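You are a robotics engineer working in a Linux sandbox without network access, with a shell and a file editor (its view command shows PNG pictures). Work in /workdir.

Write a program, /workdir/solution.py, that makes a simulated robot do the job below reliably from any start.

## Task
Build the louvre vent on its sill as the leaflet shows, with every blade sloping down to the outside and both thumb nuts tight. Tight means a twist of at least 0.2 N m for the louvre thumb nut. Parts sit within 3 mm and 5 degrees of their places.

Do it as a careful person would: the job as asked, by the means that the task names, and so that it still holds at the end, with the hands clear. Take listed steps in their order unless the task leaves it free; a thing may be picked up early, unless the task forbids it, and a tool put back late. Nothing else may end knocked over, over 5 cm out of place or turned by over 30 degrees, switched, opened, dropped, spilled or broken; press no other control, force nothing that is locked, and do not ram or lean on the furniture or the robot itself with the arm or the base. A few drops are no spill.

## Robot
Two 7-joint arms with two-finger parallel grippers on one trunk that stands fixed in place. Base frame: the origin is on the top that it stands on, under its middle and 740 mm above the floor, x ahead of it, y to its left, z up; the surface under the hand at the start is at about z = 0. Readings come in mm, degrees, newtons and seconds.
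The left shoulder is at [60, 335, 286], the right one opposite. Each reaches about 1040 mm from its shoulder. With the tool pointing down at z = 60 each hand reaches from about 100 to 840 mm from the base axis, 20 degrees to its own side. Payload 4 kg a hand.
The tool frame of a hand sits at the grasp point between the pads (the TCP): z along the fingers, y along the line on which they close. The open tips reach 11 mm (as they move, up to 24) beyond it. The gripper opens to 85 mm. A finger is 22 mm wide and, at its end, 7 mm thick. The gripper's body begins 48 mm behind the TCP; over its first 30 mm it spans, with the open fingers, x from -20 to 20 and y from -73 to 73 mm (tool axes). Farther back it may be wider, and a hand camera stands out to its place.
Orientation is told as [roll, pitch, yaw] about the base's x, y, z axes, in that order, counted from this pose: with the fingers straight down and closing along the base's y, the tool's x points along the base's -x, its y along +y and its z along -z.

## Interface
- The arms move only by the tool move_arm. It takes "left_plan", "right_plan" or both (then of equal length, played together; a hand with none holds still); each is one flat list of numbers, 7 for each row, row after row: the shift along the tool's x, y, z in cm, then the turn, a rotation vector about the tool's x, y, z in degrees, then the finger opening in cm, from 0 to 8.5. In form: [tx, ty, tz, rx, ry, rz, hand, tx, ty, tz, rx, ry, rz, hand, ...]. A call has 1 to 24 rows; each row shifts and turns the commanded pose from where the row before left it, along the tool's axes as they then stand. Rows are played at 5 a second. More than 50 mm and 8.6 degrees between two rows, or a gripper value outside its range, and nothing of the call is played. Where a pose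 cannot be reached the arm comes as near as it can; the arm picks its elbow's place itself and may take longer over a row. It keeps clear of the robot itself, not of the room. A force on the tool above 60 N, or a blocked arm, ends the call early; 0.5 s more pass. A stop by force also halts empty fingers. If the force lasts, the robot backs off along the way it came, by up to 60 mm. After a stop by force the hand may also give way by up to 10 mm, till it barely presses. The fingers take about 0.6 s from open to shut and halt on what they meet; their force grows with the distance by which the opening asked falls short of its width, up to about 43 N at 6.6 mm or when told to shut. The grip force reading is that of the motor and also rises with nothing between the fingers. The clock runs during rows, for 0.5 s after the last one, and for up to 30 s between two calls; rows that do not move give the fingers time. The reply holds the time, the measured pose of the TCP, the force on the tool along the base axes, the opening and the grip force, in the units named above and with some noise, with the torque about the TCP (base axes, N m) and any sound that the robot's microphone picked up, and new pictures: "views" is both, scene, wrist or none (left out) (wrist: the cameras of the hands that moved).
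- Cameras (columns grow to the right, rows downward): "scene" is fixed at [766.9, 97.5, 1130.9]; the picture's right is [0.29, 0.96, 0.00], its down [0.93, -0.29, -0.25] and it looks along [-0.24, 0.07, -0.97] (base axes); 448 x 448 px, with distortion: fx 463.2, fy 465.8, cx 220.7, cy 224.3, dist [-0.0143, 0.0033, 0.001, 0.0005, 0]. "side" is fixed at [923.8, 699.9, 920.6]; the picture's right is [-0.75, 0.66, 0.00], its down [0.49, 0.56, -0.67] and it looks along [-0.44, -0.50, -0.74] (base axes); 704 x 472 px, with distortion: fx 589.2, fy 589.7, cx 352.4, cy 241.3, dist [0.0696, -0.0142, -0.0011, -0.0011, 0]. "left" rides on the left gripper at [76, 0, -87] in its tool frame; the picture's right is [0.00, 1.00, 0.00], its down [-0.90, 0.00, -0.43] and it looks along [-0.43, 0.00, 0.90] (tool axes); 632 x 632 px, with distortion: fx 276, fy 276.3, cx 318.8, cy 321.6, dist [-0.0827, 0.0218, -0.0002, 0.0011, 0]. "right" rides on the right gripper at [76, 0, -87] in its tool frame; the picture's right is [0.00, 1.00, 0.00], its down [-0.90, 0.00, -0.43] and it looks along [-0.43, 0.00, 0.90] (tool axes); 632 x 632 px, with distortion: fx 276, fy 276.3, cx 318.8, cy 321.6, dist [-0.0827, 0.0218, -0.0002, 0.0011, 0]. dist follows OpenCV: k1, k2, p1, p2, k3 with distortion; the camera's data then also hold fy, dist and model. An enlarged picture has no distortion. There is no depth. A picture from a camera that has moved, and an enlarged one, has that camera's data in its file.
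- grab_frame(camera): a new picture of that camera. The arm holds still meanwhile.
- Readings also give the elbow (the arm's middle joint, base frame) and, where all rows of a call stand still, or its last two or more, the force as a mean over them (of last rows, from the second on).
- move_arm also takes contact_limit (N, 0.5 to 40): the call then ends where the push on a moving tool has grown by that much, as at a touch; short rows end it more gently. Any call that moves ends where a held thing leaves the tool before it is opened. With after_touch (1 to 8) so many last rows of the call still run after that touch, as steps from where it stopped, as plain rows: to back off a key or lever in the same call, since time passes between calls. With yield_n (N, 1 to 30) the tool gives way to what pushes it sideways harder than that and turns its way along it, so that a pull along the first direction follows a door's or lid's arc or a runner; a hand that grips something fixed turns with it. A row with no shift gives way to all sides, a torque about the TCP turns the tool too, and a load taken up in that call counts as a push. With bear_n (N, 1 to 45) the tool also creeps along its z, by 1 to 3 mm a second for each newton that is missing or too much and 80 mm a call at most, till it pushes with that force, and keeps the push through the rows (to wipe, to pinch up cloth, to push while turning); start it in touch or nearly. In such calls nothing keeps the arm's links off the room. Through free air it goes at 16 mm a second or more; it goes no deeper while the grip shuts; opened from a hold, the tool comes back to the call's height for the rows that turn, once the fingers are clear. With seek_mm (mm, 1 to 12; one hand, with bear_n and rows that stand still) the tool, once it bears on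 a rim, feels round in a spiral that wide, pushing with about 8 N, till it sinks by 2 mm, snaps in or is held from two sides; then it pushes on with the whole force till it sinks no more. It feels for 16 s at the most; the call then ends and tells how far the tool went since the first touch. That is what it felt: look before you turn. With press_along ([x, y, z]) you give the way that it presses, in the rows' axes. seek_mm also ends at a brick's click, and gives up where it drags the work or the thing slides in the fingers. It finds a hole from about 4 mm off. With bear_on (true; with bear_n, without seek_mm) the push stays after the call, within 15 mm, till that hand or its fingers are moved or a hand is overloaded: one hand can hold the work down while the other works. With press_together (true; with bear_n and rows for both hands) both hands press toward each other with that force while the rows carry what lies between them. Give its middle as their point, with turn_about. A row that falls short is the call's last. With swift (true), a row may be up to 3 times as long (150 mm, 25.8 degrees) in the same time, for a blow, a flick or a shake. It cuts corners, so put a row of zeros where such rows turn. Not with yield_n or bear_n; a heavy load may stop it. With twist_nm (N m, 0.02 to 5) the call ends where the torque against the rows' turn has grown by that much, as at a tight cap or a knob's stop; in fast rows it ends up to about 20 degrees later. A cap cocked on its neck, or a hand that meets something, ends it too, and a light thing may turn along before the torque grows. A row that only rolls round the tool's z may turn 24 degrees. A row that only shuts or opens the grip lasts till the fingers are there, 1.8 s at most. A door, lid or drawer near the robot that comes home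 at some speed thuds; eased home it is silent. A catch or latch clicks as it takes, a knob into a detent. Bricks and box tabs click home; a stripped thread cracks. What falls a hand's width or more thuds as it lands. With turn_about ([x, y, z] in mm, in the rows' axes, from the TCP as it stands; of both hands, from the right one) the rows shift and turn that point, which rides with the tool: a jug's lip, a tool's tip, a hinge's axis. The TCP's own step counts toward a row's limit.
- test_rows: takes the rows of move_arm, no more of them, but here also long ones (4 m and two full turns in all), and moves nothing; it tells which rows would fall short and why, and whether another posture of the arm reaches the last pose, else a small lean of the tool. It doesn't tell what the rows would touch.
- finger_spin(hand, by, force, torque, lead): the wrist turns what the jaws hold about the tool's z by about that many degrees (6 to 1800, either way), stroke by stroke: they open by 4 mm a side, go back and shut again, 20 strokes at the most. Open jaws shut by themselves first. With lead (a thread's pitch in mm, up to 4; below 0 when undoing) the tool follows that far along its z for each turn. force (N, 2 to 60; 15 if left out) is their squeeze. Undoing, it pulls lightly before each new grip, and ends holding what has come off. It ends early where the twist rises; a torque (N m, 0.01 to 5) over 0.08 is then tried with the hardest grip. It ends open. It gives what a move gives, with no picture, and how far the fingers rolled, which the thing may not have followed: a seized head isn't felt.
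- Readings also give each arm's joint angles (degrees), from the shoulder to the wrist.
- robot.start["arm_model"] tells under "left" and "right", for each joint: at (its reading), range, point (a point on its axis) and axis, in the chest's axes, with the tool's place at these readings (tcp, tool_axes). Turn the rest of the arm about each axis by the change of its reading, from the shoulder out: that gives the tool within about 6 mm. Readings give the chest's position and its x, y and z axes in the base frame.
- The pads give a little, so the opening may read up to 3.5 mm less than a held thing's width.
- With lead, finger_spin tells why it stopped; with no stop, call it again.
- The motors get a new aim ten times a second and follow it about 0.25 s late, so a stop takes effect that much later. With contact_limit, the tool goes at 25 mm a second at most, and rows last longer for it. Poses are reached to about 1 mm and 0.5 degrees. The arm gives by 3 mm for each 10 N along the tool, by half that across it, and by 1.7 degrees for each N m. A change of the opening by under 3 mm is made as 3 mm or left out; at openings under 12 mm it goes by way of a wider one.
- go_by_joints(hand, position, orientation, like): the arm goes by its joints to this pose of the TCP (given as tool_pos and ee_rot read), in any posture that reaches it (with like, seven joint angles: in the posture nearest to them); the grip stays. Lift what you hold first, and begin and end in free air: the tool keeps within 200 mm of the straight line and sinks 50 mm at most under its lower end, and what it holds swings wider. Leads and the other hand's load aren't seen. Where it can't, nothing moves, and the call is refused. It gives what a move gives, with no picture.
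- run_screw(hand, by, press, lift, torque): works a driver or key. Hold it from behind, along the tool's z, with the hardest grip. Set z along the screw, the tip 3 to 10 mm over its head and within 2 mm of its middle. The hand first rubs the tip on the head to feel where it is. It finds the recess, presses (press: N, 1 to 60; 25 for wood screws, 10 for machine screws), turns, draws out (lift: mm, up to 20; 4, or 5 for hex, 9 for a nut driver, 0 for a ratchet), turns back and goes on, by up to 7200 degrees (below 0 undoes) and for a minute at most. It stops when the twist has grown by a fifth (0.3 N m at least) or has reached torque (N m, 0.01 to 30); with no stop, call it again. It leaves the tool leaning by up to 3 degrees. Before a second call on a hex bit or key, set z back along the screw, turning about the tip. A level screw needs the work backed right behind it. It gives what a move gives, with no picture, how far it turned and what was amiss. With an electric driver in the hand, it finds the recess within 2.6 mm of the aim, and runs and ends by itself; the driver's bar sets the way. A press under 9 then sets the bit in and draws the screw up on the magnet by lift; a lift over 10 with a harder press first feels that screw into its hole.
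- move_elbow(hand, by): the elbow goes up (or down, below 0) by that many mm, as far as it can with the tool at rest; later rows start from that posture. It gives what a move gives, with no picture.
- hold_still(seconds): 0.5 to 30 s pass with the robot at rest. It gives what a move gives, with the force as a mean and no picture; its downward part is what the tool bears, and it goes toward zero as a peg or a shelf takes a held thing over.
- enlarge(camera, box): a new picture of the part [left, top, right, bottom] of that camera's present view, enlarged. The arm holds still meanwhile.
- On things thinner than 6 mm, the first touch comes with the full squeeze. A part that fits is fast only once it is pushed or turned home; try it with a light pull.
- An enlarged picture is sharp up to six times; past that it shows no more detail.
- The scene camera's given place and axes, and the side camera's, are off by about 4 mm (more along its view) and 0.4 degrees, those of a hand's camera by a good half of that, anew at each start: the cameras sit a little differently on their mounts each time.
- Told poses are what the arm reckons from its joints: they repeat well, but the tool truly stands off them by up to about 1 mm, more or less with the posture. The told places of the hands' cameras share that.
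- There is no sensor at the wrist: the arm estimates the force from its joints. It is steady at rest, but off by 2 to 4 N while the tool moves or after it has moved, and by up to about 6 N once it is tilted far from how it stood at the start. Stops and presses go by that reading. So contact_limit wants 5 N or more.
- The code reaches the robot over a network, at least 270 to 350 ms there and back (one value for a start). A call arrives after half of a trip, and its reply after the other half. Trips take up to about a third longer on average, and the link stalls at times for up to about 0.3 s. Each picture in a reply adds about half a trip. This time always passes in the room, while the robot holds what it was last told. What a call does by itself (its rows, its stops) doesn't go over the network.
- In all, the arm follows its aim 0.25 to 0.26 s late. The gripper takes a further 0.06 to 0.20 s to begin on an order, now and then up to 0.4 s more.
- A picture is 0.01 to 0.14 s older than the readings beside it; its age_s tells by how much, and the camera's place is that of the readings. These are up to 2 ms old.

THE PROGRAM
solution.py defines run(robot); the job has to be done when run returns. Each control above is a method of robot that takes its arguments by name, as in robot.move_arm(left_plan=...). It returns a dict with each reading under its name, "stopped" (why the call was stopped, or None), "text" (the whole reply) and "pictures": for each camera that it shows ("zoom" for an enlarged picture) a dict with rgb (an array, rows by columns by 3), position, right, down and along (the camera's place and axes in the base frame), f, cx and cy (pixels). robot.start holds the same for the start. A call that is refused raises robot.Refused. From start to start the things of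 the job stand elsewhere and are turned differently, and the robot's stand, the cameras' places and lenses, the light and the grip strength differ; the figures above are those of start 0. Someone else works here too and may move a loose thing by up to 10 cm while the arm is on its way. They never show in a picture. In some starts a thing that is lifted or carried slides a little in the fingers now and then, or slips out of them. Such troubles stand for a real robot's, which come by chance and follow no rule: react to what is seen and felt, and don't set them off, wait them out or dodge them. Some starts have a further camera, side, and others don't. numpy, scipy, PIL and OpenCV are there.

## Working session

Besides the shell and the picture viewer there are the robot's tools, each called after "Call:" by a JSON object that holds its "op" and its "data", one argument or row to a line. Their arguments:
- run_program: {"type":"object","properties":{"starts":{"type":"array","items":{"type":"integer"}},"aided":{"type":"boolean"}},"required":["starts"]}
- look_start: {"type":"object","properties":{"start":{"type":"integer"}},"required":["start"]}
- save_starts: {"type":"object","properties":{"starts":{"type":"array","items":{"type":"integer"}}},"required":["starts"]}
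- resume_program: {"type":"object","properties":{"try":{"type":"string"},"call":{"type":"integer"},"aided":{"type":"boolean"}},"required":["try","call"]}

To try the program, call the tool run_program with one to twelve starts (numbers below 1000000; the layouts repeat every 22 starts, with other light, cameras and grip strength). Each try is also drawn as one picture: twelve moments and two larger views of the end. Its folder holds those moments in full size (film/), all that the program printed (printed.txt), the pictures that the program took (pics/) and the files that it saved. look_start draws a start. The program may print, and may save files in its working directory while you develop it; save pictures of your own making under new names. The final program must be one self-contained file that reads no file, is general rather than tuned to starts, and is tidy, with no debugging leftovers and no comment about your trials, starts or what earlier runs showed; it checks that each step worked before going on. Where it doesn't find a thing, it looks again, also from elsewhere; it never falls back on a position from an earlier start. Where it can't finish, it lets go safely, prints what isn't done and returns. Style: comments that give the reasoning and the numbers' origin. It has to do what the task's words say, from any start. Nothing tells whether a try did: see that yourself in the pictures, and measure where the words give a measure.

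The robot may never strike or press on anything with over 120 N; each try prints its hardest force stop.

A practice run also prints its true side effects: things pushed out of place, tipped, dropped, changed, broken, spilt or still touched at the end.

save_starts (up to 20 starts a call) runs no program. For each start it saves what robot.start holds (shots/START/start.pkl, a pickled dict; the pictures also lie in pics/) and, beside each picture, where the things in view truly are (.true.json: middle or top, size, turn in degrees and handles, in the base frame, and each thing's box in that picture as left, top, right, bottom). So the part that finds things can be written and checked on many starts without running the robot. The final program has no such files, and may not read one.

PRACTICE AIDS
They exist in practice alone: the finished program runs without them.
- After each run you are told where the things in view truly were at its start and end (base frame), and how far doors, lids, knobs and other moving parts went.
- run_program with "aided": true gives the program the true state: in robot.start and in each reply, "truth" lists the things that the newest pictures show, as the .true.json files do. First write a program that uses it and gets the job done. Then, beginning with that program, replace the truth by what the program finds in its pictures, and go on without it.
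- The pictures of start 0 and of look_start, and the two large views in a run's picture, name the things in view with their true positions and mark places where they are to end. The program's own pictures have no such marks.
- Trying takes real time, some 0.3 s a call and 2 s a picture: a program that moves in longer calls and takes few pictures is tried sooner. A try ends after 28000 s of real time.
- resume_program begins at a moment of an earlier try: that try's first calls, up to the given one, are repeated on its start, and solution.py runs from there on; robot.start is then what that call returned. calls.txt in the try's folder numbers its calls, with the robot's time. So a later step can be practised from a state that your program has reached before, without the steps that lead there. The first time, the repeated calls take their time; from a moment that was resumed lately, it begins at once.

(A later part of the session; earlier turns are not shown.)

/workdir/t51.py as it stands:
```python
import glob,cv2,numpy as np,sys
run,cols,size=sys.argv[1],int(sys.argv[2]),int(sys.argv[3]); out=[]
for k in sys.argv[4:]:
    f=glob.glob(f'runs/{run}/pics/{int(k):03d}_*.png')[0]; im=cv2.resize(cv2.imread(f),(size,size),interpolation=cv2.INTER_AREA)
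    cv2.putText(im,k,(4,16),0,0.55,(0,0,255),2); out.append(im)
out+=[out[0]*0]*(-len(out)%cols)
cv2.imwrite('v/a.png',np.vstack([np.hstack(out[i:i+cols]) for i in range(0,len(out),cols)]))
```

View /workdir/v/ends.png

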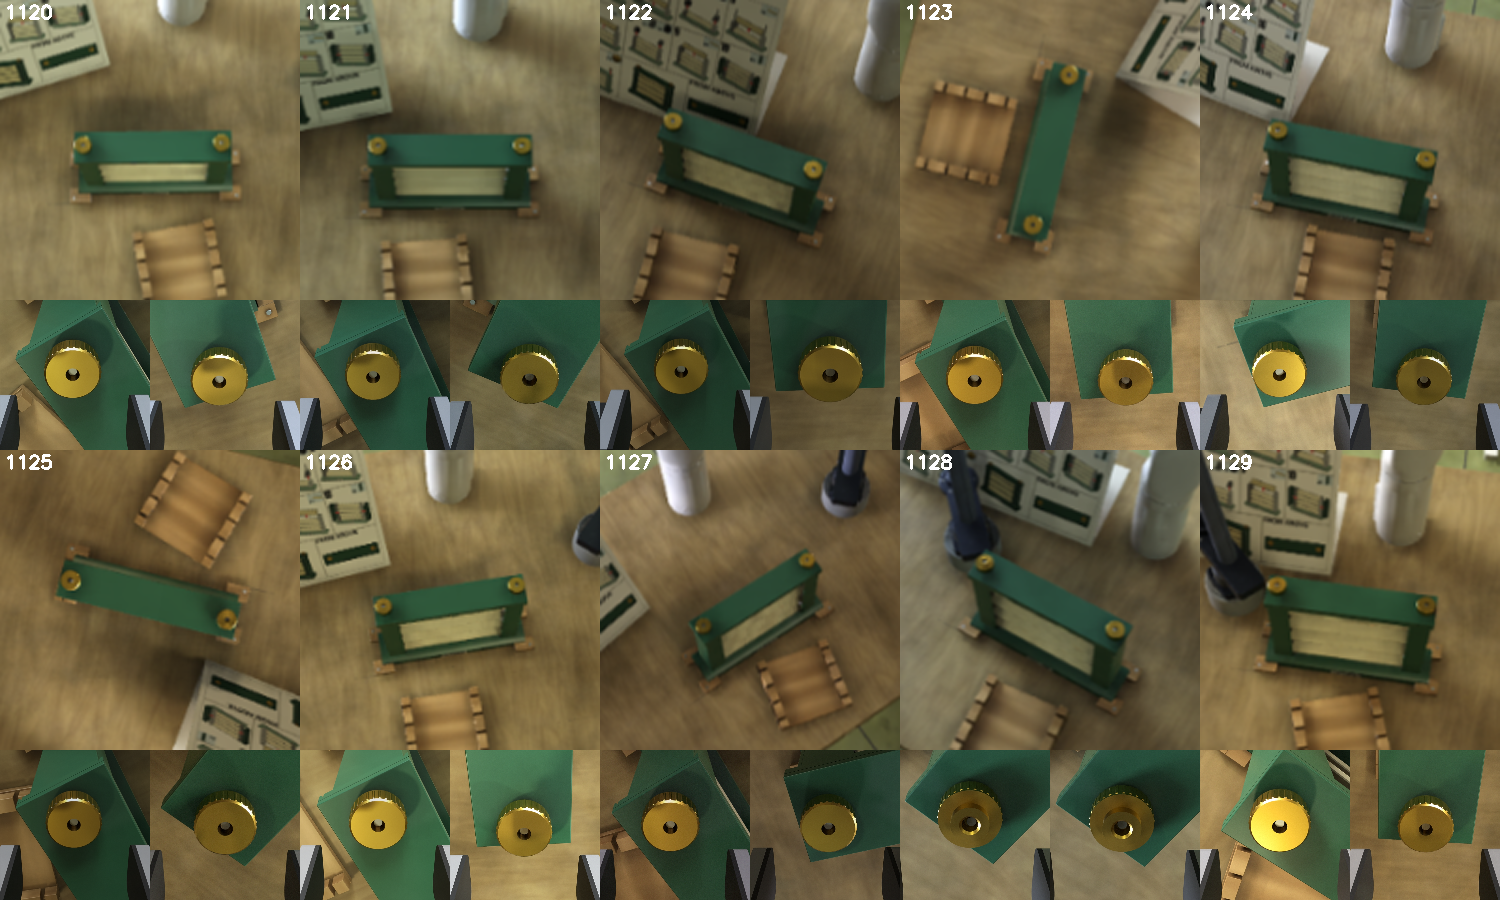

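```bash
cd /workdir && head -5 runs/035_start1128/calls.txt | cut -c1-300; grep -n finger_spin runs/035_start1128/calls.txt | cut -c1-260; ls runs/035_start1128/pics | grep png | wc -l; ls runs/035_start1128/pics | grep png | tail -130 | tr '\n' ' '
```

```text
1 3.6 s move_arm
2 7.3 s go_by_joints
3 13.9 s go_by_joints
4 20.4 s go_by_joints
5 24.4 s go_by_joints
754:754 2637.4 s finger_spin
756:756 2711.1 s finger_spin
758:758 2761.4 s finger_spin
760:760 2772.7 s finger_spin
769:769 2847.5 s finger_spin
771:771 2908.8 s finger_spin
773:773 2982.6 s finger_spin
775:775 3055.9 s finger_spin
777:777 3078.7 s finger_spin
787:787 3156.8 s finger_spin
789:789 3218.9 s finger_spin
791:791 3292.3 s finger_spin
793:793 3366.0 s finger_spin
795:795 3388.8 s finger_spin
806:806 3468.8 s finger_spin
808:808 3530.9 s finger_spin
810:810 3604.6 s finger_spin
812:812 3678.5 s finger_spin
814:814 3701.3 s finger_spin
826:826 3782.8 s finger_spin
828:828 3844.5 s finger_spin
830:830 3917.7 s finger_spin
832:832 3991.8 s finger_spin
834:834 4014.8 s finger_spin
845:845 4094.5 s finger_spin
847:847 4155.8 s finger_spin
849:849 4229.5 s finger_spin
851:851 4302.9 s finger_spin
853:853 4325.4 s finger_spin
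864:864 4404.7 s finger_spin
866:866 4466.5 s finger_spin
868:868 4540.5 s finger_spin
870:870 4613.9 s finger_spin
872:872 4636.7 s finger_spin
882:882 4713.9 s finger_spin
884:884 4775.7 s finger_spin
886:886 4849.4 s finger_spin
888:888 4923.5 s finger_spin
890:890 4945.8 s finger_spin
287
506_right.png 510_left.png 512_left.png 517_left.png 518_zoom.png 526_left.png 528_left.png 530_left.png 535_left.png 536_zoom.png 543_left.png 546_left.png 548_left.png 556_left.png 558_left.png 561_left.png 563_left.png 565_zoom.png 567_zoom.png 570_zoom.png 572_zoom.png 575_left.png 577_left.png 582_left.png 583_zoom.png 590_left.png 593_left.png 595_left.png 601_left.png 602_zoom.png 610_left.png 613_left.png 615_left.png 623_left.png 625_left.png 627_left.png 633_right.png 637_zoom.png 639_zoom.png 641_zoom.png 643_zoom.png 646_right.png 650_right.png 652_right.png 656_right.png 659_right.png 663_zoom.png 665_zoom.png 667_zoom.png 669_zoom.png 672_right.png 676_right.png 679_right.png 681_right.png 683_right.png 685_zoom.png 688_zoom.png 690_zoom.png 692_zoom.png 697_left.png 699_left.png 704_left.png 705_zoom.png 712_left.png 714_zoom.png 716_zoom.png 718_zoom.png 723_left.png 725_left.png 727_left.png 729_left.png 732_left.png 734_left.png 736_left.png 738_left.png 740_left.png 742_left.png 746_right.png 748_right.png 750_right.png 752_right.png 754_right.png 756_right.png 758_zoom.png 761_zoom.png 764_zoom.png 766_zoom.png 768_zoom.png 770_zoom.png 772_zoom.png 774_zoom.png 779_left.png 781_left.png 783_left.png 785_left.png 787_left.png 789_left.png 793_right.png 795_right.png 797_right.png 799_right.png 802_right.png 804_right.png 806_zoom.png 808_zoom.png 811_zoom.png 816_left.png 817_zoom.png 830_zoom.png 832_left.png 833_zoom.png 849_zoom.png 852_left.png 853_zoom.png 868_zoom.png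 872_left.png 873_zoom.png 889_zoom.png 894_left.png 895_zoom.png 910_zoom.png 914_left.png 915_zoom.png 930_zoom.png 934_left.png 935_zoom.png 951_zoom.png 954_left.png 955_zoom.png 970_zoom.png 
```

```bash
cd /workdir && python3 t51.py 035_start1128 6 250 637 639 641 643 646 652 656 659 663 665 667 669 685 688 690 692 704 705 714 716 718 758 761 817; grep -n -i "nut" src/[a-f]_*.py | cut -c1-220
```

```text
src/a_base.py:4:two thumb nuts.  Every part is found by fitting its edges to hand-camera pictures, looked at
src/b_shapes.py:11:NUT_FOOT = HEAD_FOOT + 12
src/b_shapes.py:12:THREAD_START = 192.0    # a nut drops this far over its stud before the thread takes
src/b_shapes.py:151:    'nut': Shape('brass', [np.r_[prism(2, 4.7, 15.2, circle(13.6, sides=24)), drawn(circle(12.9, sides=24), 16)[0]],
src/b_shapes.py:163:    downs = {'holder': (-Z, X, -X, Y, -Y, Z), 'nut': (-Z, X, Z), 'channel': (-Z, X, -X, Y), 'blade': (-Y,)}
src/b_shapes.py:171:    turns = {'blade': (X, (0, 180)), 'channel': (X, (0, 180)), 'nut': (Z, range(0, 180, 30))}
src/b_shapes.py:187:    return kind == 'nut' and T[2, 2] ** 2 > 0.9
src/c_vision.py:423:    for line in straight_edges(clues, middle, reach, 2 * size.max(), 40) if kind != 'nut' else ():
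src/e_plan.py:98:    return shift(side * POST_X, 0, {'head': HEAD_FOOT, 'nut': NUT_FOOT}.get(kind, SILL_TOP + level * PITCH))
src/e_plan.py:115:    if kind == 'nut':
src/e_plan.py:116:        on = shift(z=THREAD_START - NUT_FOOT) @ seat
src/f_job.py:3:KIT = {'channel': 2, 'head': 1, 'grey holder': 4, 'black holder': 4, 'nut': 2}
```

View /workdir/v/a.png

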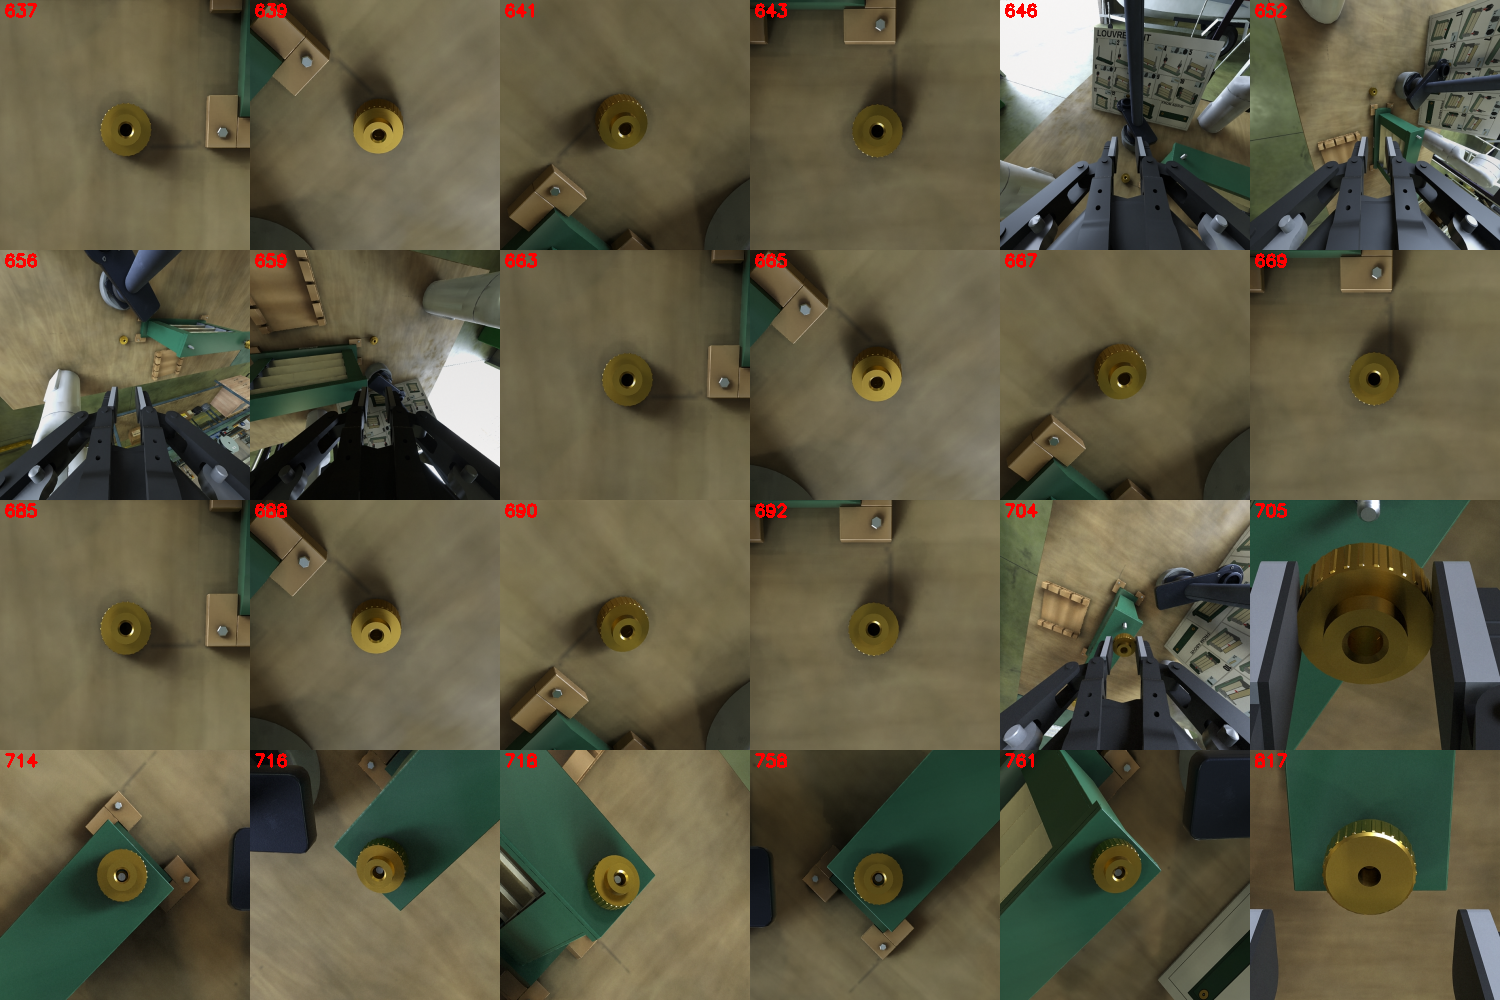

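```bash
cd /workdir && cat src/f_job.py
```

```text
# ---------------------------------------------------------------------------- knowing the table

KIT = {'channel': 2, 'head': 1, 'grey holder': 4, 'black holder': 4, 'nut': 2}
LEAFLET_TOP = 265.0
# Places to look at, for the left hand; the right one takes their mirror images.  A picture from
# 460 mm up takes in half a metre square or more: the first two cover most of what an arm reaches.
OUTLOOKS = (((280, 130), (480, 330)), ((560, 80), (320, 430)), ((200, 200), (660, 330)))
# Scores of match: a part that is there gives 0.35 to 0.85, bare table or another thing under 0.25.
SURE, LIKELY, GONE = 0.45, 0.25, 0.15
SEARCHES = 4    # for one missing part


def within_reach(place):
    """Whether a part could lie at this place and a hand could take it there."""
    far = np.linalg.norm(np.array([place[0], abs(place[1])]) - SHOULDER[:2])
    return place[0] > -150 and far < 830 and point_gaps(place[None], np.r_[POLE, BASES]).min() > 5


class Table:
    """What is where on the table, and the arms' ways above it."""

    def __init__(self, robot):
        self.robot = robot
        self.arms = [Arm(robot, 'left'), Arm(robot, 'right')]
        self.random = np.random.default_rng(0)
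        self.things = []        # all that is known, but for what a hand holds
        self.loose = []         # those of them that are still to be fitted
        self.fitted = []        # and those that are, in the leaflet's order
        self.missing = []       # parts to be looked for, with the pose in which they were last known
        self.floor = LEAFLET_TOP    # the height that travel keeps above; lower once the leaflet is found
        self.sill = None
        self.spots = None       # places that are surely on the table
        self.slots = []         # the poses of the blades in their rack

    def others(self, thing):
        return [t for t in self.things if t is not thing]

    def obstacles(self):
        return np.concatenate([POLE] + [t.boxes() for t in self.things])

    def hiding(self, thing, pictures):
        return in_the_way(self.others(thing), thing.shape, thing.pose, pictures)

    def add(self, part):
        self.things.append(part)
        self.loose.append(part)

    def remove(self, part):
        self.things = self.others(part)
        self.loose = [t for t in self.loose if t is not part]
        self.fitted = [t for t in self.fitted if t is not part]

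    def lose(self, part):
        self.remove(part)
        self.missing.append(part)

    def other_arm(self, arm):
        return self.arms[arm is self.arms[0]]

    def travel(self, arm, posture):
        """Takes the arm to a posture above all things, the other arm having made room."""
        self.park(self.other_arm(arm))
        self.swing(arm, posture)

    def swing(self, arm, posture):
        obstacles = np.r_[self.obstacles(), self.other_arm(arm).boxes()]
        for q in route(arm, posture, obstacles, self.random, self.floor):
            arm.go_by_joints(q)

    def park(self, arm):
        if not arm.parked:
            self.swing(arm, best_posture(arm, [PARKED[arm.side]], POLE)[0])
            arm.parked = True

    def look(self, arm, around=None):
        """A picture from the hand, with what the robot hides in it marked."""
        picture = arm.picture(around)
        picture.bias = arm.bias
        own = move_boxes(arm.tool, np.r_[hand_boxes(round(arm.gap))[:7], arm.load])
        pole = [box((-20, 20), (-20, 20), (z, z + 100)) for z in range(0, 800, 100)]
        for b in np.r_[own, self.other_arm(arm).boxes(), BASES, POLE[1:], pole]:
            picture.cover(box_corners(b))
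        return picture

    def views(self, arm, target, far, count, size=None, whim=5):
        """Pictures of the target from that far, with the hand turned differently for each; with a
        size, enlarged to take in so many mm round it.  Fewer if the arm cannot get there.
        With more whim, the first view is less often the plain one from above."""
        obstacles = np.r_[self.obstacles(), PARKING[-arm.side]]
        poses = viewpoints(target, far)
        poses = poses[hand_clearance(poses, hand_boxes(85), np.r_[obstacles, BASES], self.floor) > 28]
        eyes = (poses @ CAMERA)[:, :3, 3]
        solids = [s for t in self.things if point_gaps(target[None], t.boxes()).min() > 5 for s in t.solids()]
        clear = np.array([not blocked(target[None], eye, solids)[0] for eye in eyes])
        pictures = []
        if len(poses):
            q, miss = arm.chain.postures(poses, np.zeros(len(poses)))
            merit = posture_merit(arm, q, miss, obstacles)
            fresh = np.array([300 - 3 * lean_of(T) for T in poses]) - np.abs(q[:, 6]) / 10
            fresh += self.random.uniform(0, whim, len(q))
            while len(pictures) < count and merit.max() > 0.3:
                best = np.argmax((merit > 0.3) * merit * fresh * np.where(clear, 1, 0.2))
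                merit[best] = 0
                try:
                    self.travel(arm, q[best])
                except Trouble as trouble:
                    print(f'a view is left out: {trouble}')
                    continue
                pictures.append(self.look(arm, size and target + block(*[(-size, size)] * 3)))
                unlike = [angle(T, poses[best]) + np.linalg.norm(eye - eyes[best]) / 3 for T, eye in zip(poses, eyes)]
                fresh = np.minimum(fresh, unlike) if len(pictures) > 1 else np.array(unlike)
        return pictures

    def close_views(self, target, size=None, count=3, whim=5):
        """Pictures of a place, by the arm that is nearest or already at work."""
        pictures = []
        for arm in sorted(self.arms, key=lambda a: np.linalg.norm(target - a.chain.shoulder) + 200 * a.parked):
            pictures += self.views(arm, target, 360, count - len(pictures), size, whim)
        return pictures

    def overview(self, arm, places):
        return [p for x, y in places for p in self.views(arm, np.array([x, arm.side * y, 0]), 460, 1)]

    def survey(self):
        """Finds the sill, the leaflet and all parts, and the cameras' true seats on the hands."""
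        for arm in self.arms:
            if arm.tool[2, 3] < 330:
                arm.move(pose(np.r_[arm.tool[:2, 3], 330], arm.tool[:3, :3]), contact_limit=15)
        seen, outlooks = {arm: self.overview(arm, OUTLOOKS[0]) for arm in self.arms}, list(OUTLOOKS[1:])

        def insist(kind, find, sure, least):
            """Adds what find gives, having looked from further places as long as it was in doubt."""
            while True:
                score, T = (find(sum(seen.values(), [])) or [(0, None)])[0]
                note(kind, score, T is not None and apart(np.eye(4), T))
                if score > sure or not outlooks:
                    break
                places = outlooks.pop(0)
                for arm in self.arms:
                    seen[arm] += self.overview(arm, places)
            if score < least:
                raise Trouble(f'the {kind} is nowhere to be seen')
            self.things.append(Thing(kind, T))
            return self.things[-1]

        self.sill = insist('sill', lambda pictures: detect(pictures, 'sill', (350, 0), 550, 1), 0.3, GONE)
        poses = []
        for arm in self.arms:
            seen[arm] += self.views(arm, self.sill.middle(), 330, 4)
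            poses.append(self.calibrate(arm, seen[arm]))
        self.sill.pose = between(*poses, 0.5)
        for arm, T in zip(self.arms, poses):
            arm.bias = T @ inverse(self.sill.pose)
        insist('leaflet', find_leaflet, 1.25, 1)
        self.floor = CEILING
        middle = self.sill.middle()
        rack = insist('rack', lambda pictures: detect(pictures, 'rack', middle, 560, 1, things=self.things), SURE, LIKELY)
        for y in SLOTS:
            self.add(Thing('blade', rack.pose @ shift(0, y, RACK_FLOOR)))
        pictures = sum(seen.values(), [])
        for kind, count in KIT.items():
            found = detect(pictures, kind, middle, 560, count + 1, things=self.things)
            note(kind, [round(s, 2) for s, _ in found])
            for score, T in (found + [(0, self.sill.pose)] * count)[:count]:
                (self.add if score > SURE else self.missing.append)(Thing(kind, T))
        for part in self.loose:
            self.locate(part, best_views(pictures, part.shape, part.pose, self.hiding(part, pictures)), 4)
        self.slots = [t.pose for t in self.loose if t.kind == 'blade']
        # Whatever lies between the things that stand on the table is table too.
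        hull = ConvexHull([t.middle()[:2] for t in self.things]).equations
        grid = np.array(list(itertools.product(range(0, 900, 20), range(-600, 600, 20), [0.0])))
        self.spots = grid[(grid[:, :2] @ hull[:, :2].T + hull[:, 2]).max(1) < 0]

    def calibrate(self, arm, pictures):
        """Fits the sill and the camera's seat together: seen from all sides, only the true seat
        puts the sill in one place."""
        shape = self.sill.shape
        fits = []
        for flip in (0, 180):
            for picture in pictures:
                picture.set_fix(np.eye(4))
            T = home_in(pictures, shape, self.sill.pose @ turn(Z, flip), Z, (X, Y), 9, 2, finest=1.5)[1]
            T, share = refine(pictures, shape, T, (5, 5, 0.5, 0, 0, 2), 8, calibrate=True)
            fits.append((share, T, inverse(pictures[0].told) @ pictures[0].frame))
        share, self.sill.pose, arm.fix = max(fits, key=lambda f: f[0])
        note('calibration', arm.name, [round(f[0], 2) for f in fits], apart(np.eye(4), self.sill.pose), apart(np.eye(4), arm.fix))
        for picture in pictures:
            picture.set_fix(arm.fix)
        return self.sill.pose

    def locate(self, part, pictures, reach):
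        """Fits a resting part within reach of where it was.  False if it is not there."""
        if not pictures:
            return False
        others = self.hiding(part, pictures)
        turns = not spins_freely(part.kind, part.pose)
        swing = turns * np.degrees(reach / part.shape.radius)
        score, T = home_in(pictures, part.shape, part.pose, Z, (X, Y), reach, swing, others)
        T, share = refine(pictures, part.shape, T, (2, 2, 0, 0, 0, 2 * turns), 2, others, pose(part.middle()))
        note('locate', part.kind, score, share, apart(part.pose, T))
        if (score > LIKELY and share > 0.6 or score > SURE and len(pictures) > 1
                or part.faint and score > GONE and share > 0.45):
            part.pose = T
            return True
        return False

    def watch(self, pictures):
        """Notes as missing each loose part whose place these pictures show without it."""
        near = np.array(list(itertools.product((-2, 0, 2), (-2, 0, 2), [0])))
        # A blade lies loose on its ledges till the next holders are on.
        for part in [t for t in self.loose + [t for t in self.fitted[-1:] if t.kind == 'blade'] if not t.faint]:
            others = self.hiding(part, pictures)
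            scores = [match(p, part.shape, part.pose, near, 1.5 / p.scale(part.middle()) + 1, others).max() for p in pictures
                      if p.scale(part.middle()) > 0.5 and in_sight(p, part.shape, part.pose, others) > 0.7]
            if scores and max(scores) < 1.5 * GONE: note('watch', part.kind, part.middle(), max(scores))    # DEV
            if scores and max(scores) < GONE:
                self.lose(part)

    def hunt(self):
        """Looks for the missing parts: round where they were last, then everywhere.  Each new
        search for a part looks from other sides."""
        wanted = [part for part in self.missing if part.searches < SEARCHES]
        for part in wanted:
            if part in self.missing:
                middle = part.middle() * [1, 1, 0]
                pictures = self.close_views(middle + 30 * Z, 170 if part.searches % 2 else None,
                                            5 if part.searches else 4, 5 + 150 * part.searches)
                part.searches += 1
                self.watch(pictures)
                self.pick_out(pictures, middle, 260, askew=True)
        if any(part in self.missing for part in wanted):
            pictures = [p for arm in self.arms for p in self.overview(arm, sum(OUTLOOKS, ()))]
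            self.watch(pictures)
            self.pick_out(pictures, np.array([400, 0, 0]), 640)

    def pick_out(self, pictures, middle, reach, askew=False):
        """Goes to what looks like a missing part in these pictures, and takes a close look.
        With askew, a part is also looked for that does not lie on the bare table."""
        tried = []
        for part in list(self.missing):
            found = [f for rest in resting(part.kind)
                     for f in detect(pictures, part.kind, middle, reach, 2, rest, self.things)]
            if askew and max(found, key=lambda f: f[0], default=[0])[0] < SURE:
                found += detect_askew(pictures, part.kind, middle, reach, self.things, self.random)[:2]
            note('hunt', part.kind, [(round(s, 2), carry(T, part.shape.middle).round().tolist()) for s, T in found if s > 0.15])
            for score, T in sorted(found, key=lambda f: -f[0])[:5]:
                place = carry(T, part.shape.middle)
                # What rolls may get far, but far from the other things it takes a better match to be worth a look.
                least = LIKELY + (0.05 if np.linalg.norm((self.spots - place)[:, :2], axis=1).min() > 250 else -0.05)
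                new = not any(kind == part.kind and np.linalg.norm(place - p) < 25 for kind, p in tried)
                if score > least and within_reach(place) and new:
                    tried.append((part.kind, place))
                    if self.identify(part, T):
                        break

    def identify(self, part, guess):
        """Tells from close by whether the part is where this guess has it, and how it lies."""
        shape = part.shape
        place = carry(guess, shape.middle)
        pictures = self.close_views(place, 0.7 * shape.radius + 15, 4)
        if len(pictures) < 2:
            return False
        others = in_the_way(self.things, shape, guess, pictures)
        rests = [pose(place * [1, 1, 0]) @ T for T in resting(part.kind)]
        fits = [home_in(pictures, shape, T, Z, (X, Y), 14, 0 if spins_freely(part.kind, T) else 180, others) for T in rests]
        # A pose on the bare table is the likelier one, and is taken unless another fits clearly better.
        askew = detect_askew(pictures, part.kind, place, shape.radius + 25, self.things, self.random)
        guessed = refine(pictures, shape, guess, (2,) * 6, 3, others)[0]
        askew.append(home_in(pictures, shape, guessed, Z, (X, Y), 1, 0, others))
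        flat = max(fits, key=lambda f: f[0])[1]
        fits += [(score - 0.06, T) for score, T in askew if misfit(shape, T, flat) > 4]
        score, T = max((f for f in fits if can_rest(shape, f[1], self.things)), key=lambda f: f[0], default=(0, guess))
        share = refine(pictures, shape, T, (0.5,) * 6, 2, others)[1]
        note('identify', part.kind, [round(s, 2) for s, _ in fits], share, carry(T, shape.middle), T[:3, 0], T[:3, 2])
        debug(pictures, part.kind, T, others)
        if score < LIKELY or share < 0.45:
            return False
        part.faint = np.linalg.norm(part.middle() - carry(T, shape.middle)) < 5
        part.pose, part.searches = T, 0
        self.missing.remove(part)
        self.add(part)
        return True
```

```bash
cd /workdir && cat src/b_shapes.py; cat t18.py
```

```text
# --------------------------------------------------------------------------------------- parts
# All sizes were triangulated from enlarged hand-camera pictures of the parts.

SILL_TOP = 20.0
POST_X = 112.5          # the posts stand this far either side of the sill's middle
POST_TOP = 179.5
STUD_TOP = 198.0
PITCH = 40.0            # a holder's height
FRAME_TOP = SILL_TOP + 4 * PITCH
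HEAD_FOOT = FRAME_TOP - 7   # the head's skirt reaches down over the channels
NUT_FOOT = HEAD_FOOT + 12
THREAD_START = 192.0    # a nut drops this far over its stud before the thread takes
RACK_FLOOR = 8.0        # the blades' lower edges in their rack
SLOTS = (-52.5, -17.5, 17.5, 52.5)


def prism(axis, low, high, outline):
    """Corners of a convex outline, given in the other two axes, drawn out along an axis."""
    return np.array([np.insert(np.array(p, float), axis, end) for end in (low, high) for p in outline])


def block(x, y, z):
    return box_corners(box(x, y, z))


def circle(radius, x=0.0, y=0.0, sides=16):
    a = np.arange(sides) * 2 * np.pi / sides
    return np.c_[x + radius * np.cos(a), y + radius * np.sin(a)]


def drawn(outline, z, up=1):
    """A closed line on a level face: the rim of a hole, say."""
    return np.c_[outline, np.full(len(outline), z)], up * Z


class Shape:
    """A part as convex solids, with the edges that a camera can see on it.

    points, tangents: samples of the edges; faces: the normals of the two faces at each;
    inside: points well within the outline from any side; boxes: what the planner keeps clear of;
    skin: points spread evenly over its convex hull, with their normals; lumps: the solids' corners;
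    stripes: for a thing that is told by its stripes, points on them and points between them.
    """

    def __init__(self, colour, solids, rims, boxes, spacing, stripes=None):
        self.colour, self.stripes = colour, stripes
        self.boxes = np.array(boxes)
        self.corners = np.concatenate(solids)
        self.middle = (self.corners.min(0) + self.corners.max(0)) / 2
        self.radius = np.linalg.norm(self.corners - self.middle, axis=1).max()
        hulls = [ConvexHull(s) for s in solids]
        self.solids = [np.unique(h.equations.round(6), axis=0) for h in hulls]
        edges = []
        for k, hull in enumerate(hulls):
            for i, j in zip(*np.nonzero(hull.neighbors > np.arange(len(hull.neighbors))[:, None])):
                normals = hull.equations[[i, hull.neighbors[i, j]], :3]
                if normals[0] @ normals[1] < 0.999:
                    edges.append((*hull.points[np.delete(hull.simplices[i], j)], normals, k))
        for line, normal in rims:
            edges += [(a, b, np.array([normal, normal]), -1) for a, b in zip(line, np.roll(line, 1, 0))]
        samples = []
        for a, b, normals, owner in edges:
            n = max(1, round(np.linalg.norm(b - a) / spacing))
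            for p in a + (b - a) * (np.arange(n)[:, None] + 0.5) / n:
                # Where two solids meet there is a seam, not an edge.
                if owner < 0 or not any(k != owner and (s[:, :3] @ p + s[:, 3]).max() < 0.05
                                        for k, s in enumerate(self.solids)):
                    samples.append((p, unit(b - a), normals, owner < 0, np.linalg.norm(b - a) / n))
        self.points, self.tangents, self.faces, self.rim, self.length = map(np.array, zip(*samples))
        self.sharp = self.rim | ((self.faces[:, 0] * self.faces[:, 1]).sum(1) < 0.76)
        random = np.random.default_rng(0)
        cloud = random.uniform(self.corners.min(0), self.corners.max(0), (4000, 3))
        within = np.any([(cloud @ s[:, :3].T + s[:, 3]).max(1) < 0 for s in self.solids], 0)
        self.inside = stripes[0] if stripes else cloud[within][:48]
        self.lumps = solids
        hull = ConvexHull(self.corners)
        facets = hull.points[hull.simplices]
        areas = np.linalg.norm(np.cross(facets[:, 1] - facets[:, 0], facets[:, 2] - facets[:, 0]), axis=1)
        chosen = np.searchsorted(np.cumsum(areas) / areas.sum(), (np.arange(64) + 0.5) / 64)
        self.skin = (random.dirichlet((1, 1, 1), 64)[:, None] @ facets[chosen])[:, 0], hull.equations[chosen, :3]

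    def edges_seen(self, T, eye, others=()):
        """Indices of the edge samples that show from the eye, and which of them are outline."""
        local = carry(inverse(T), eye)
        facing = (self.faces * unit(local - self.points)[:, None]).sum(-1) > 0.02
        outline = facing[:, 0] != facing[:, 1]
        index = np.nonzero(outline | (self.sharp & facing[:, 0]))[0]
        index = index[~blocked(self.points[index], local, self.solids)]
        index = index[~blocked(carry(T, self.points[index]), eye, others)]
        return index, outline[index]


def holder_shape(side, colour):
    """Origin: the foot of the bore.  The ledge faces -side * x and falls toward -y at 45 degrees."""
    ledge = (-21 * side, -10 * side)
    solids = [prism(1, -20, 20, [(x * side, z) for x, z in ((-10, 0), (10, 0), (10, 40), (-8, 40), (-10, 37))]),
              prism(0, *ledge, [(-14, 0), (20, 0), (20, 34), (16, 34), (-14, 4)]),
              prism(0, *ledge, [(-20, 0), (-14, 0), (-14, 4), (-20, 10)])]
    bore = [(-4.3, -9.3), (4.3, -9.3), (4.3, 9.3), (-4.3, 9.3)]
    return Shape(colour, solids, [drawn(bore, 40), drawn(bore, 0, -1)],
                 [box((-10, 10), (-20, 20), (0, 40)), box(ledge, (-20, 20), (0, 34))], 2.5)


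def sill_shape():
    end = POST_X + 28
    solids = [prism(0, -end, end, [(28, 0), (28, SILL_TOP), (-25, SILL_TOP), (-34, 14), (-34, 0)])]
    boxes, rims = [box((-end - 16, end + 16), (-50, 44), (0, 12)), box((-end, end), (-34, 28), (0, SILL_TOP))], []
    for s in (-1, 1):
        x = s * POST_X
        solids.append(prism(0, x - 4, x + 4, [(-9, SILL_TOP), (9, SILL_TOP), (9, POST_TOP - 4), (6.5, POST_TOP),
                                              (-6.5, POST_TOP), (-9, POST_TOP - 4)]))
        solids.append(np.r_[prism(2, POST_TOP, STUD_TOP - 1, circle(3, x)), drawn(circle(2, x), STUD_TOP)[0]])
        boxes += [box((x - 4, x + 4), (-9, 9), (0, POST_TOP)), box((x - 3, x + 3), (-3, 3), (0, STUD_TOP))]
        # The wooden stops at the corners, each with a hexagon screw.
        for y, t in ((28.2, 1), (-34.2, -1)):
            solids.append(block((s * (end - 22), s * (end + 0.2)), (y, y + 16 * t), (0, 10)))
            solids.append(block((s * (end + 0.2), s * (end + 16.2)), (y - 10 * t, y + 16 * t), (0, 10)))
            rims.append(drawn(circle(2.7, s * (end + 8.2), y + 8 * t, 6), 12))
    return Shape('green', solids, rims, boxes, 4.0)


def channel_shape():
    """Origin: the middle of its foot.  It is open toward +x; the flanges' ends are chamfered."""
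    solids = [block((-16, -14), (-22.5, 22.5), (0, 160))]
    solids += [prism(2, 0, 160, [(x, s * y) for x, y in ((-14, 20.5), (13, 20.5), (16, 22), (16, 22.5), (-14, 22.5))])
               for s in (-1, 1)]
    return Shape('green', solids, [], [box((-16, 16), (-22.5, 22.5), (0, 160))], 4.0)


# The leaflet is an A3 board that leans back by 30 degrees; its origin is the middle of its foot.
LEAN_BACK = turn(X, -30)
# Its dark patches (left, right, bottom, top, how dark): title, the two large views, the 12 steps.
PRINT = [(-197, -7, 274, 293, 0.8), (-18, 58, 20, 78, 0.8), (86, 195, 33, 57, 1.0), (82, 163, 84, 92, 0.5)] + [
    (80 * (k % 5) + a, 80 * (k % 5) + b, c - 87.5 * (k // 5), d - 87.5 * (k // 5), share) for k in range(12)
    for a, b, c, d, share in ((-192, -130, 193, 222, 0.55), (-190, -132, 222, 238, 0.25),
                              (-200, -192, 253, 270, 0.7), (-165, -123, 253, 270, 0.4))]
SHAPES = {
    'grey holder': holder_shape(1, 'grey'),
    'black holder': holder_shape(-1, 'black'),
    'sill': sill_shape(),
    'channel': channel_shape(),
    'blade': Shape('cream', [block((-101, 101), (-2.25, 2.25), (0, 45))], [],
                   [box((-101, 101), (-2, 2), (0, 45))], 3.0),
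    'rack': Shape('cream', [block((-101, 101), (y - 2, y + 2), (RACK_FLOOR, RACK_FLOOR + 45)) for y in SLOTS], [],
                  [box((-80, 80), (-75, 75), (0, 25))], 5.0,
                  [np.array(list(itertools.product(range(-88, 89, 16), ys, [RACK_FLOOR + 45])))
                   for ys in (SLOTS, (-35, 0, 35))]),
    'head': Shape('green', [block((-128.5, 128.5), (-26, 26), (0, 12))],
                  [drawn(circle(3.8, s * POST_X, 0, 12), 12) for s in (-1, 1)],
                  [box((-128.5, 128.5), (-26, 26), (0, 12))], 4.0),
    'nut': Shape('brass', [np.r_[prism(2, 4.7, 15.2, circle(13.6, sides=24)), drawn(circle(12.9, sides=24), 16)[0]],
                           prism(2, 0, 4.7, circle(8))],
                 [drawn(circle(r, sides=12), z, up) for r, z, up in ((3.4, 16, 1), (3.4, 1, -1), (4.3, 0, -1))],
                 [box((-13, 13), (-13, 13), (0, 16))], 3.0),
    'leaflet': Shape('cream', [carry(LEAN_BACK, block((-210, 210), (0, 2), (1, 302)))], [],
                     [box((-212, 212), (-2, 6), (0, 304), LEAN_BACK), box((-212, 212), (80, 190), (0, 130))], 12.0),
}


def resting(kind):
    """The poses in which a part can lie on the table, its middle over the origin; upright first."""
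    shape = SHAPES[kind]
    downs = {'holder': (-Z, X, -X, Y, -Y, Z), 'nut': (-Z, X, Z), 'channel': (-Z, X, -X, Y), 'blade': (-Y,)}
    poses = [pose(axes=Rotation.align_vectors([-Z], [down])[0].as_matrix()) @ pose(-shape.middle)
             for down in downs.get(kind.split()[-1], (-Z,))]
    return [shift(z=-carry(T, shape.corners)[:, 2].min()) @ T for T in poses]


def twins(kind, T):
    """The poses that look just like this one, but call for other grasps."""
    turns = {'blade': (X, (0, 180)), 'channel': (X, (0, 180)), 'nut': (Z, range(0, 180, 30))}
    axis, angles = turns.get(kind, (Z, (0,)))
    return [T @ pose(SHAPES[kind].middle) @ turn(axis, a) @ pose(-SHAPES[kind].middle) for a in angles]


def misfit(shape, A, B):
    """How far a corner of the shape in one pose is at the most from the nearest in another pose."""
    return np.linalg.norm(carry(A, shape.corners)[:, None] - carry(B, shape.corners), axis=-1).min(1).max()


def quarter_turns(kind, T):
    """0 for a part that stands upright, 1 on its side, 2 on its head.  A blade is used as it lies."""
    return 0 if kind == 'blade' else min(round(np.arccos(U[2, 2].clip(-1, 1)) * 2 / np.pi) for U in twins(kind, T))


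def spins_freely(kind, T):
    return kind == 'nut' and T[2, 2] ** 2 > 0.9


class Thing:
    """Something on the table.  Its pose is where it was last seen or put."""

    def __init__(self, kind, where):
        self.kind, self.shape, self.pose = kind, SHAPES[kind], where
        self.faint = False      # it was once taken for gone while it was there
        self.searches = 0       # how often it has been looked for in vain

    def middle(self):
        return carry(self.pose, self.shape.middle)

    def boxes(self):
        return move_boxes(self.pose, self.shape.boxes)

    def solids(self):
        # The rack is known by the blades in it, but these are things of their own.
        return [] if self.kind == 'rack' else [planes @ inverse(self.pose) for planes in self.shape.solids]


def joined(things):
    """One shape, in the base frame, with the edges and solids of all these things."""
    whole = copy.copy(things[0].shape)
    whole.points = np.concatenate([carry(t.pose, t.shape.points) for t in things])
    for name in ('tangents', 'faces'):
        setattr(whole, name, np.concatenate([getattr(t.shape, name) @ t.pose[:3, :3].T for t in things]))
    for name in ('rim', 'sharp', 'length'):
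        setattr(whole, name, np.concatenate([getattr(t.shape, name) for t in things]))
    whole.solids = [planes for t in things for planes in t.solids()]
    return whole


from t14 import *
from mont import mont
import os,re
def pics_by_call(run):
    """my call number -> picture name"""
    calls=[int(m[1]) for l in open(f'runs/{run}/printed.txt') if (m:=re.match(r'#(\d+) (grab_frame|enlarge)',l))]
    names=sorted((f[:-4] for f in os.listdir(f'runs/{run}/pics') if f.endswith('.png') and not f.startswith('000')),key=lambda n:int(n.split('_')[0]))
    assert len(calls)==len(names),(len(calls),len(names))
    return dict(zip(calls,names))
def draw(p,sh,T,others=(),col=(0,0,255),im=None):
    im=p.rgb[...,::-1].copy() if im is None else im
    for u,v in edge_samples(p,sh,T,others)[1]:
        if abs(u)<3000 and abs(v)<3000: cv2.circle(im,(int(round(u)),int(round(v))),1,col,-1)
    return im
def pic(run,job,n,armname=None):
    name=pics_by_call(run)[n]
    if armname is None:
        for l in open(f'runs/{run}/printed.txt'):
            if l.startswith(f'#{n} '): armname=l.split()[2]
    arm=job.arms[armname=='right']
    return Picture(runpic(run,name),arm.wood,arm.fix)
if __name__=='__main__':
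    run='021_start254'; job=job_of(f'runs/{run}/state_384.pkl')
    b=[t for t in job.loose if t.kind=='blade'][0]
    ims=[]
    for n in (387,389):
        p=pic(run,job,n); 
        s,T=home_in([p],b.shape,b.pose,Z,(X,Y),4,2); print(s,apart(b.pose,T))
        print([round(float(x),2) for x in match(p,b.shape,b.pose,np.outer(np.arange(-6,7),b.pose[:3,0]),0.5)])
        ims.append(draw(p,b.shape,b.pose))
    mont(ims,2,'v/n1.jpg',700)
```

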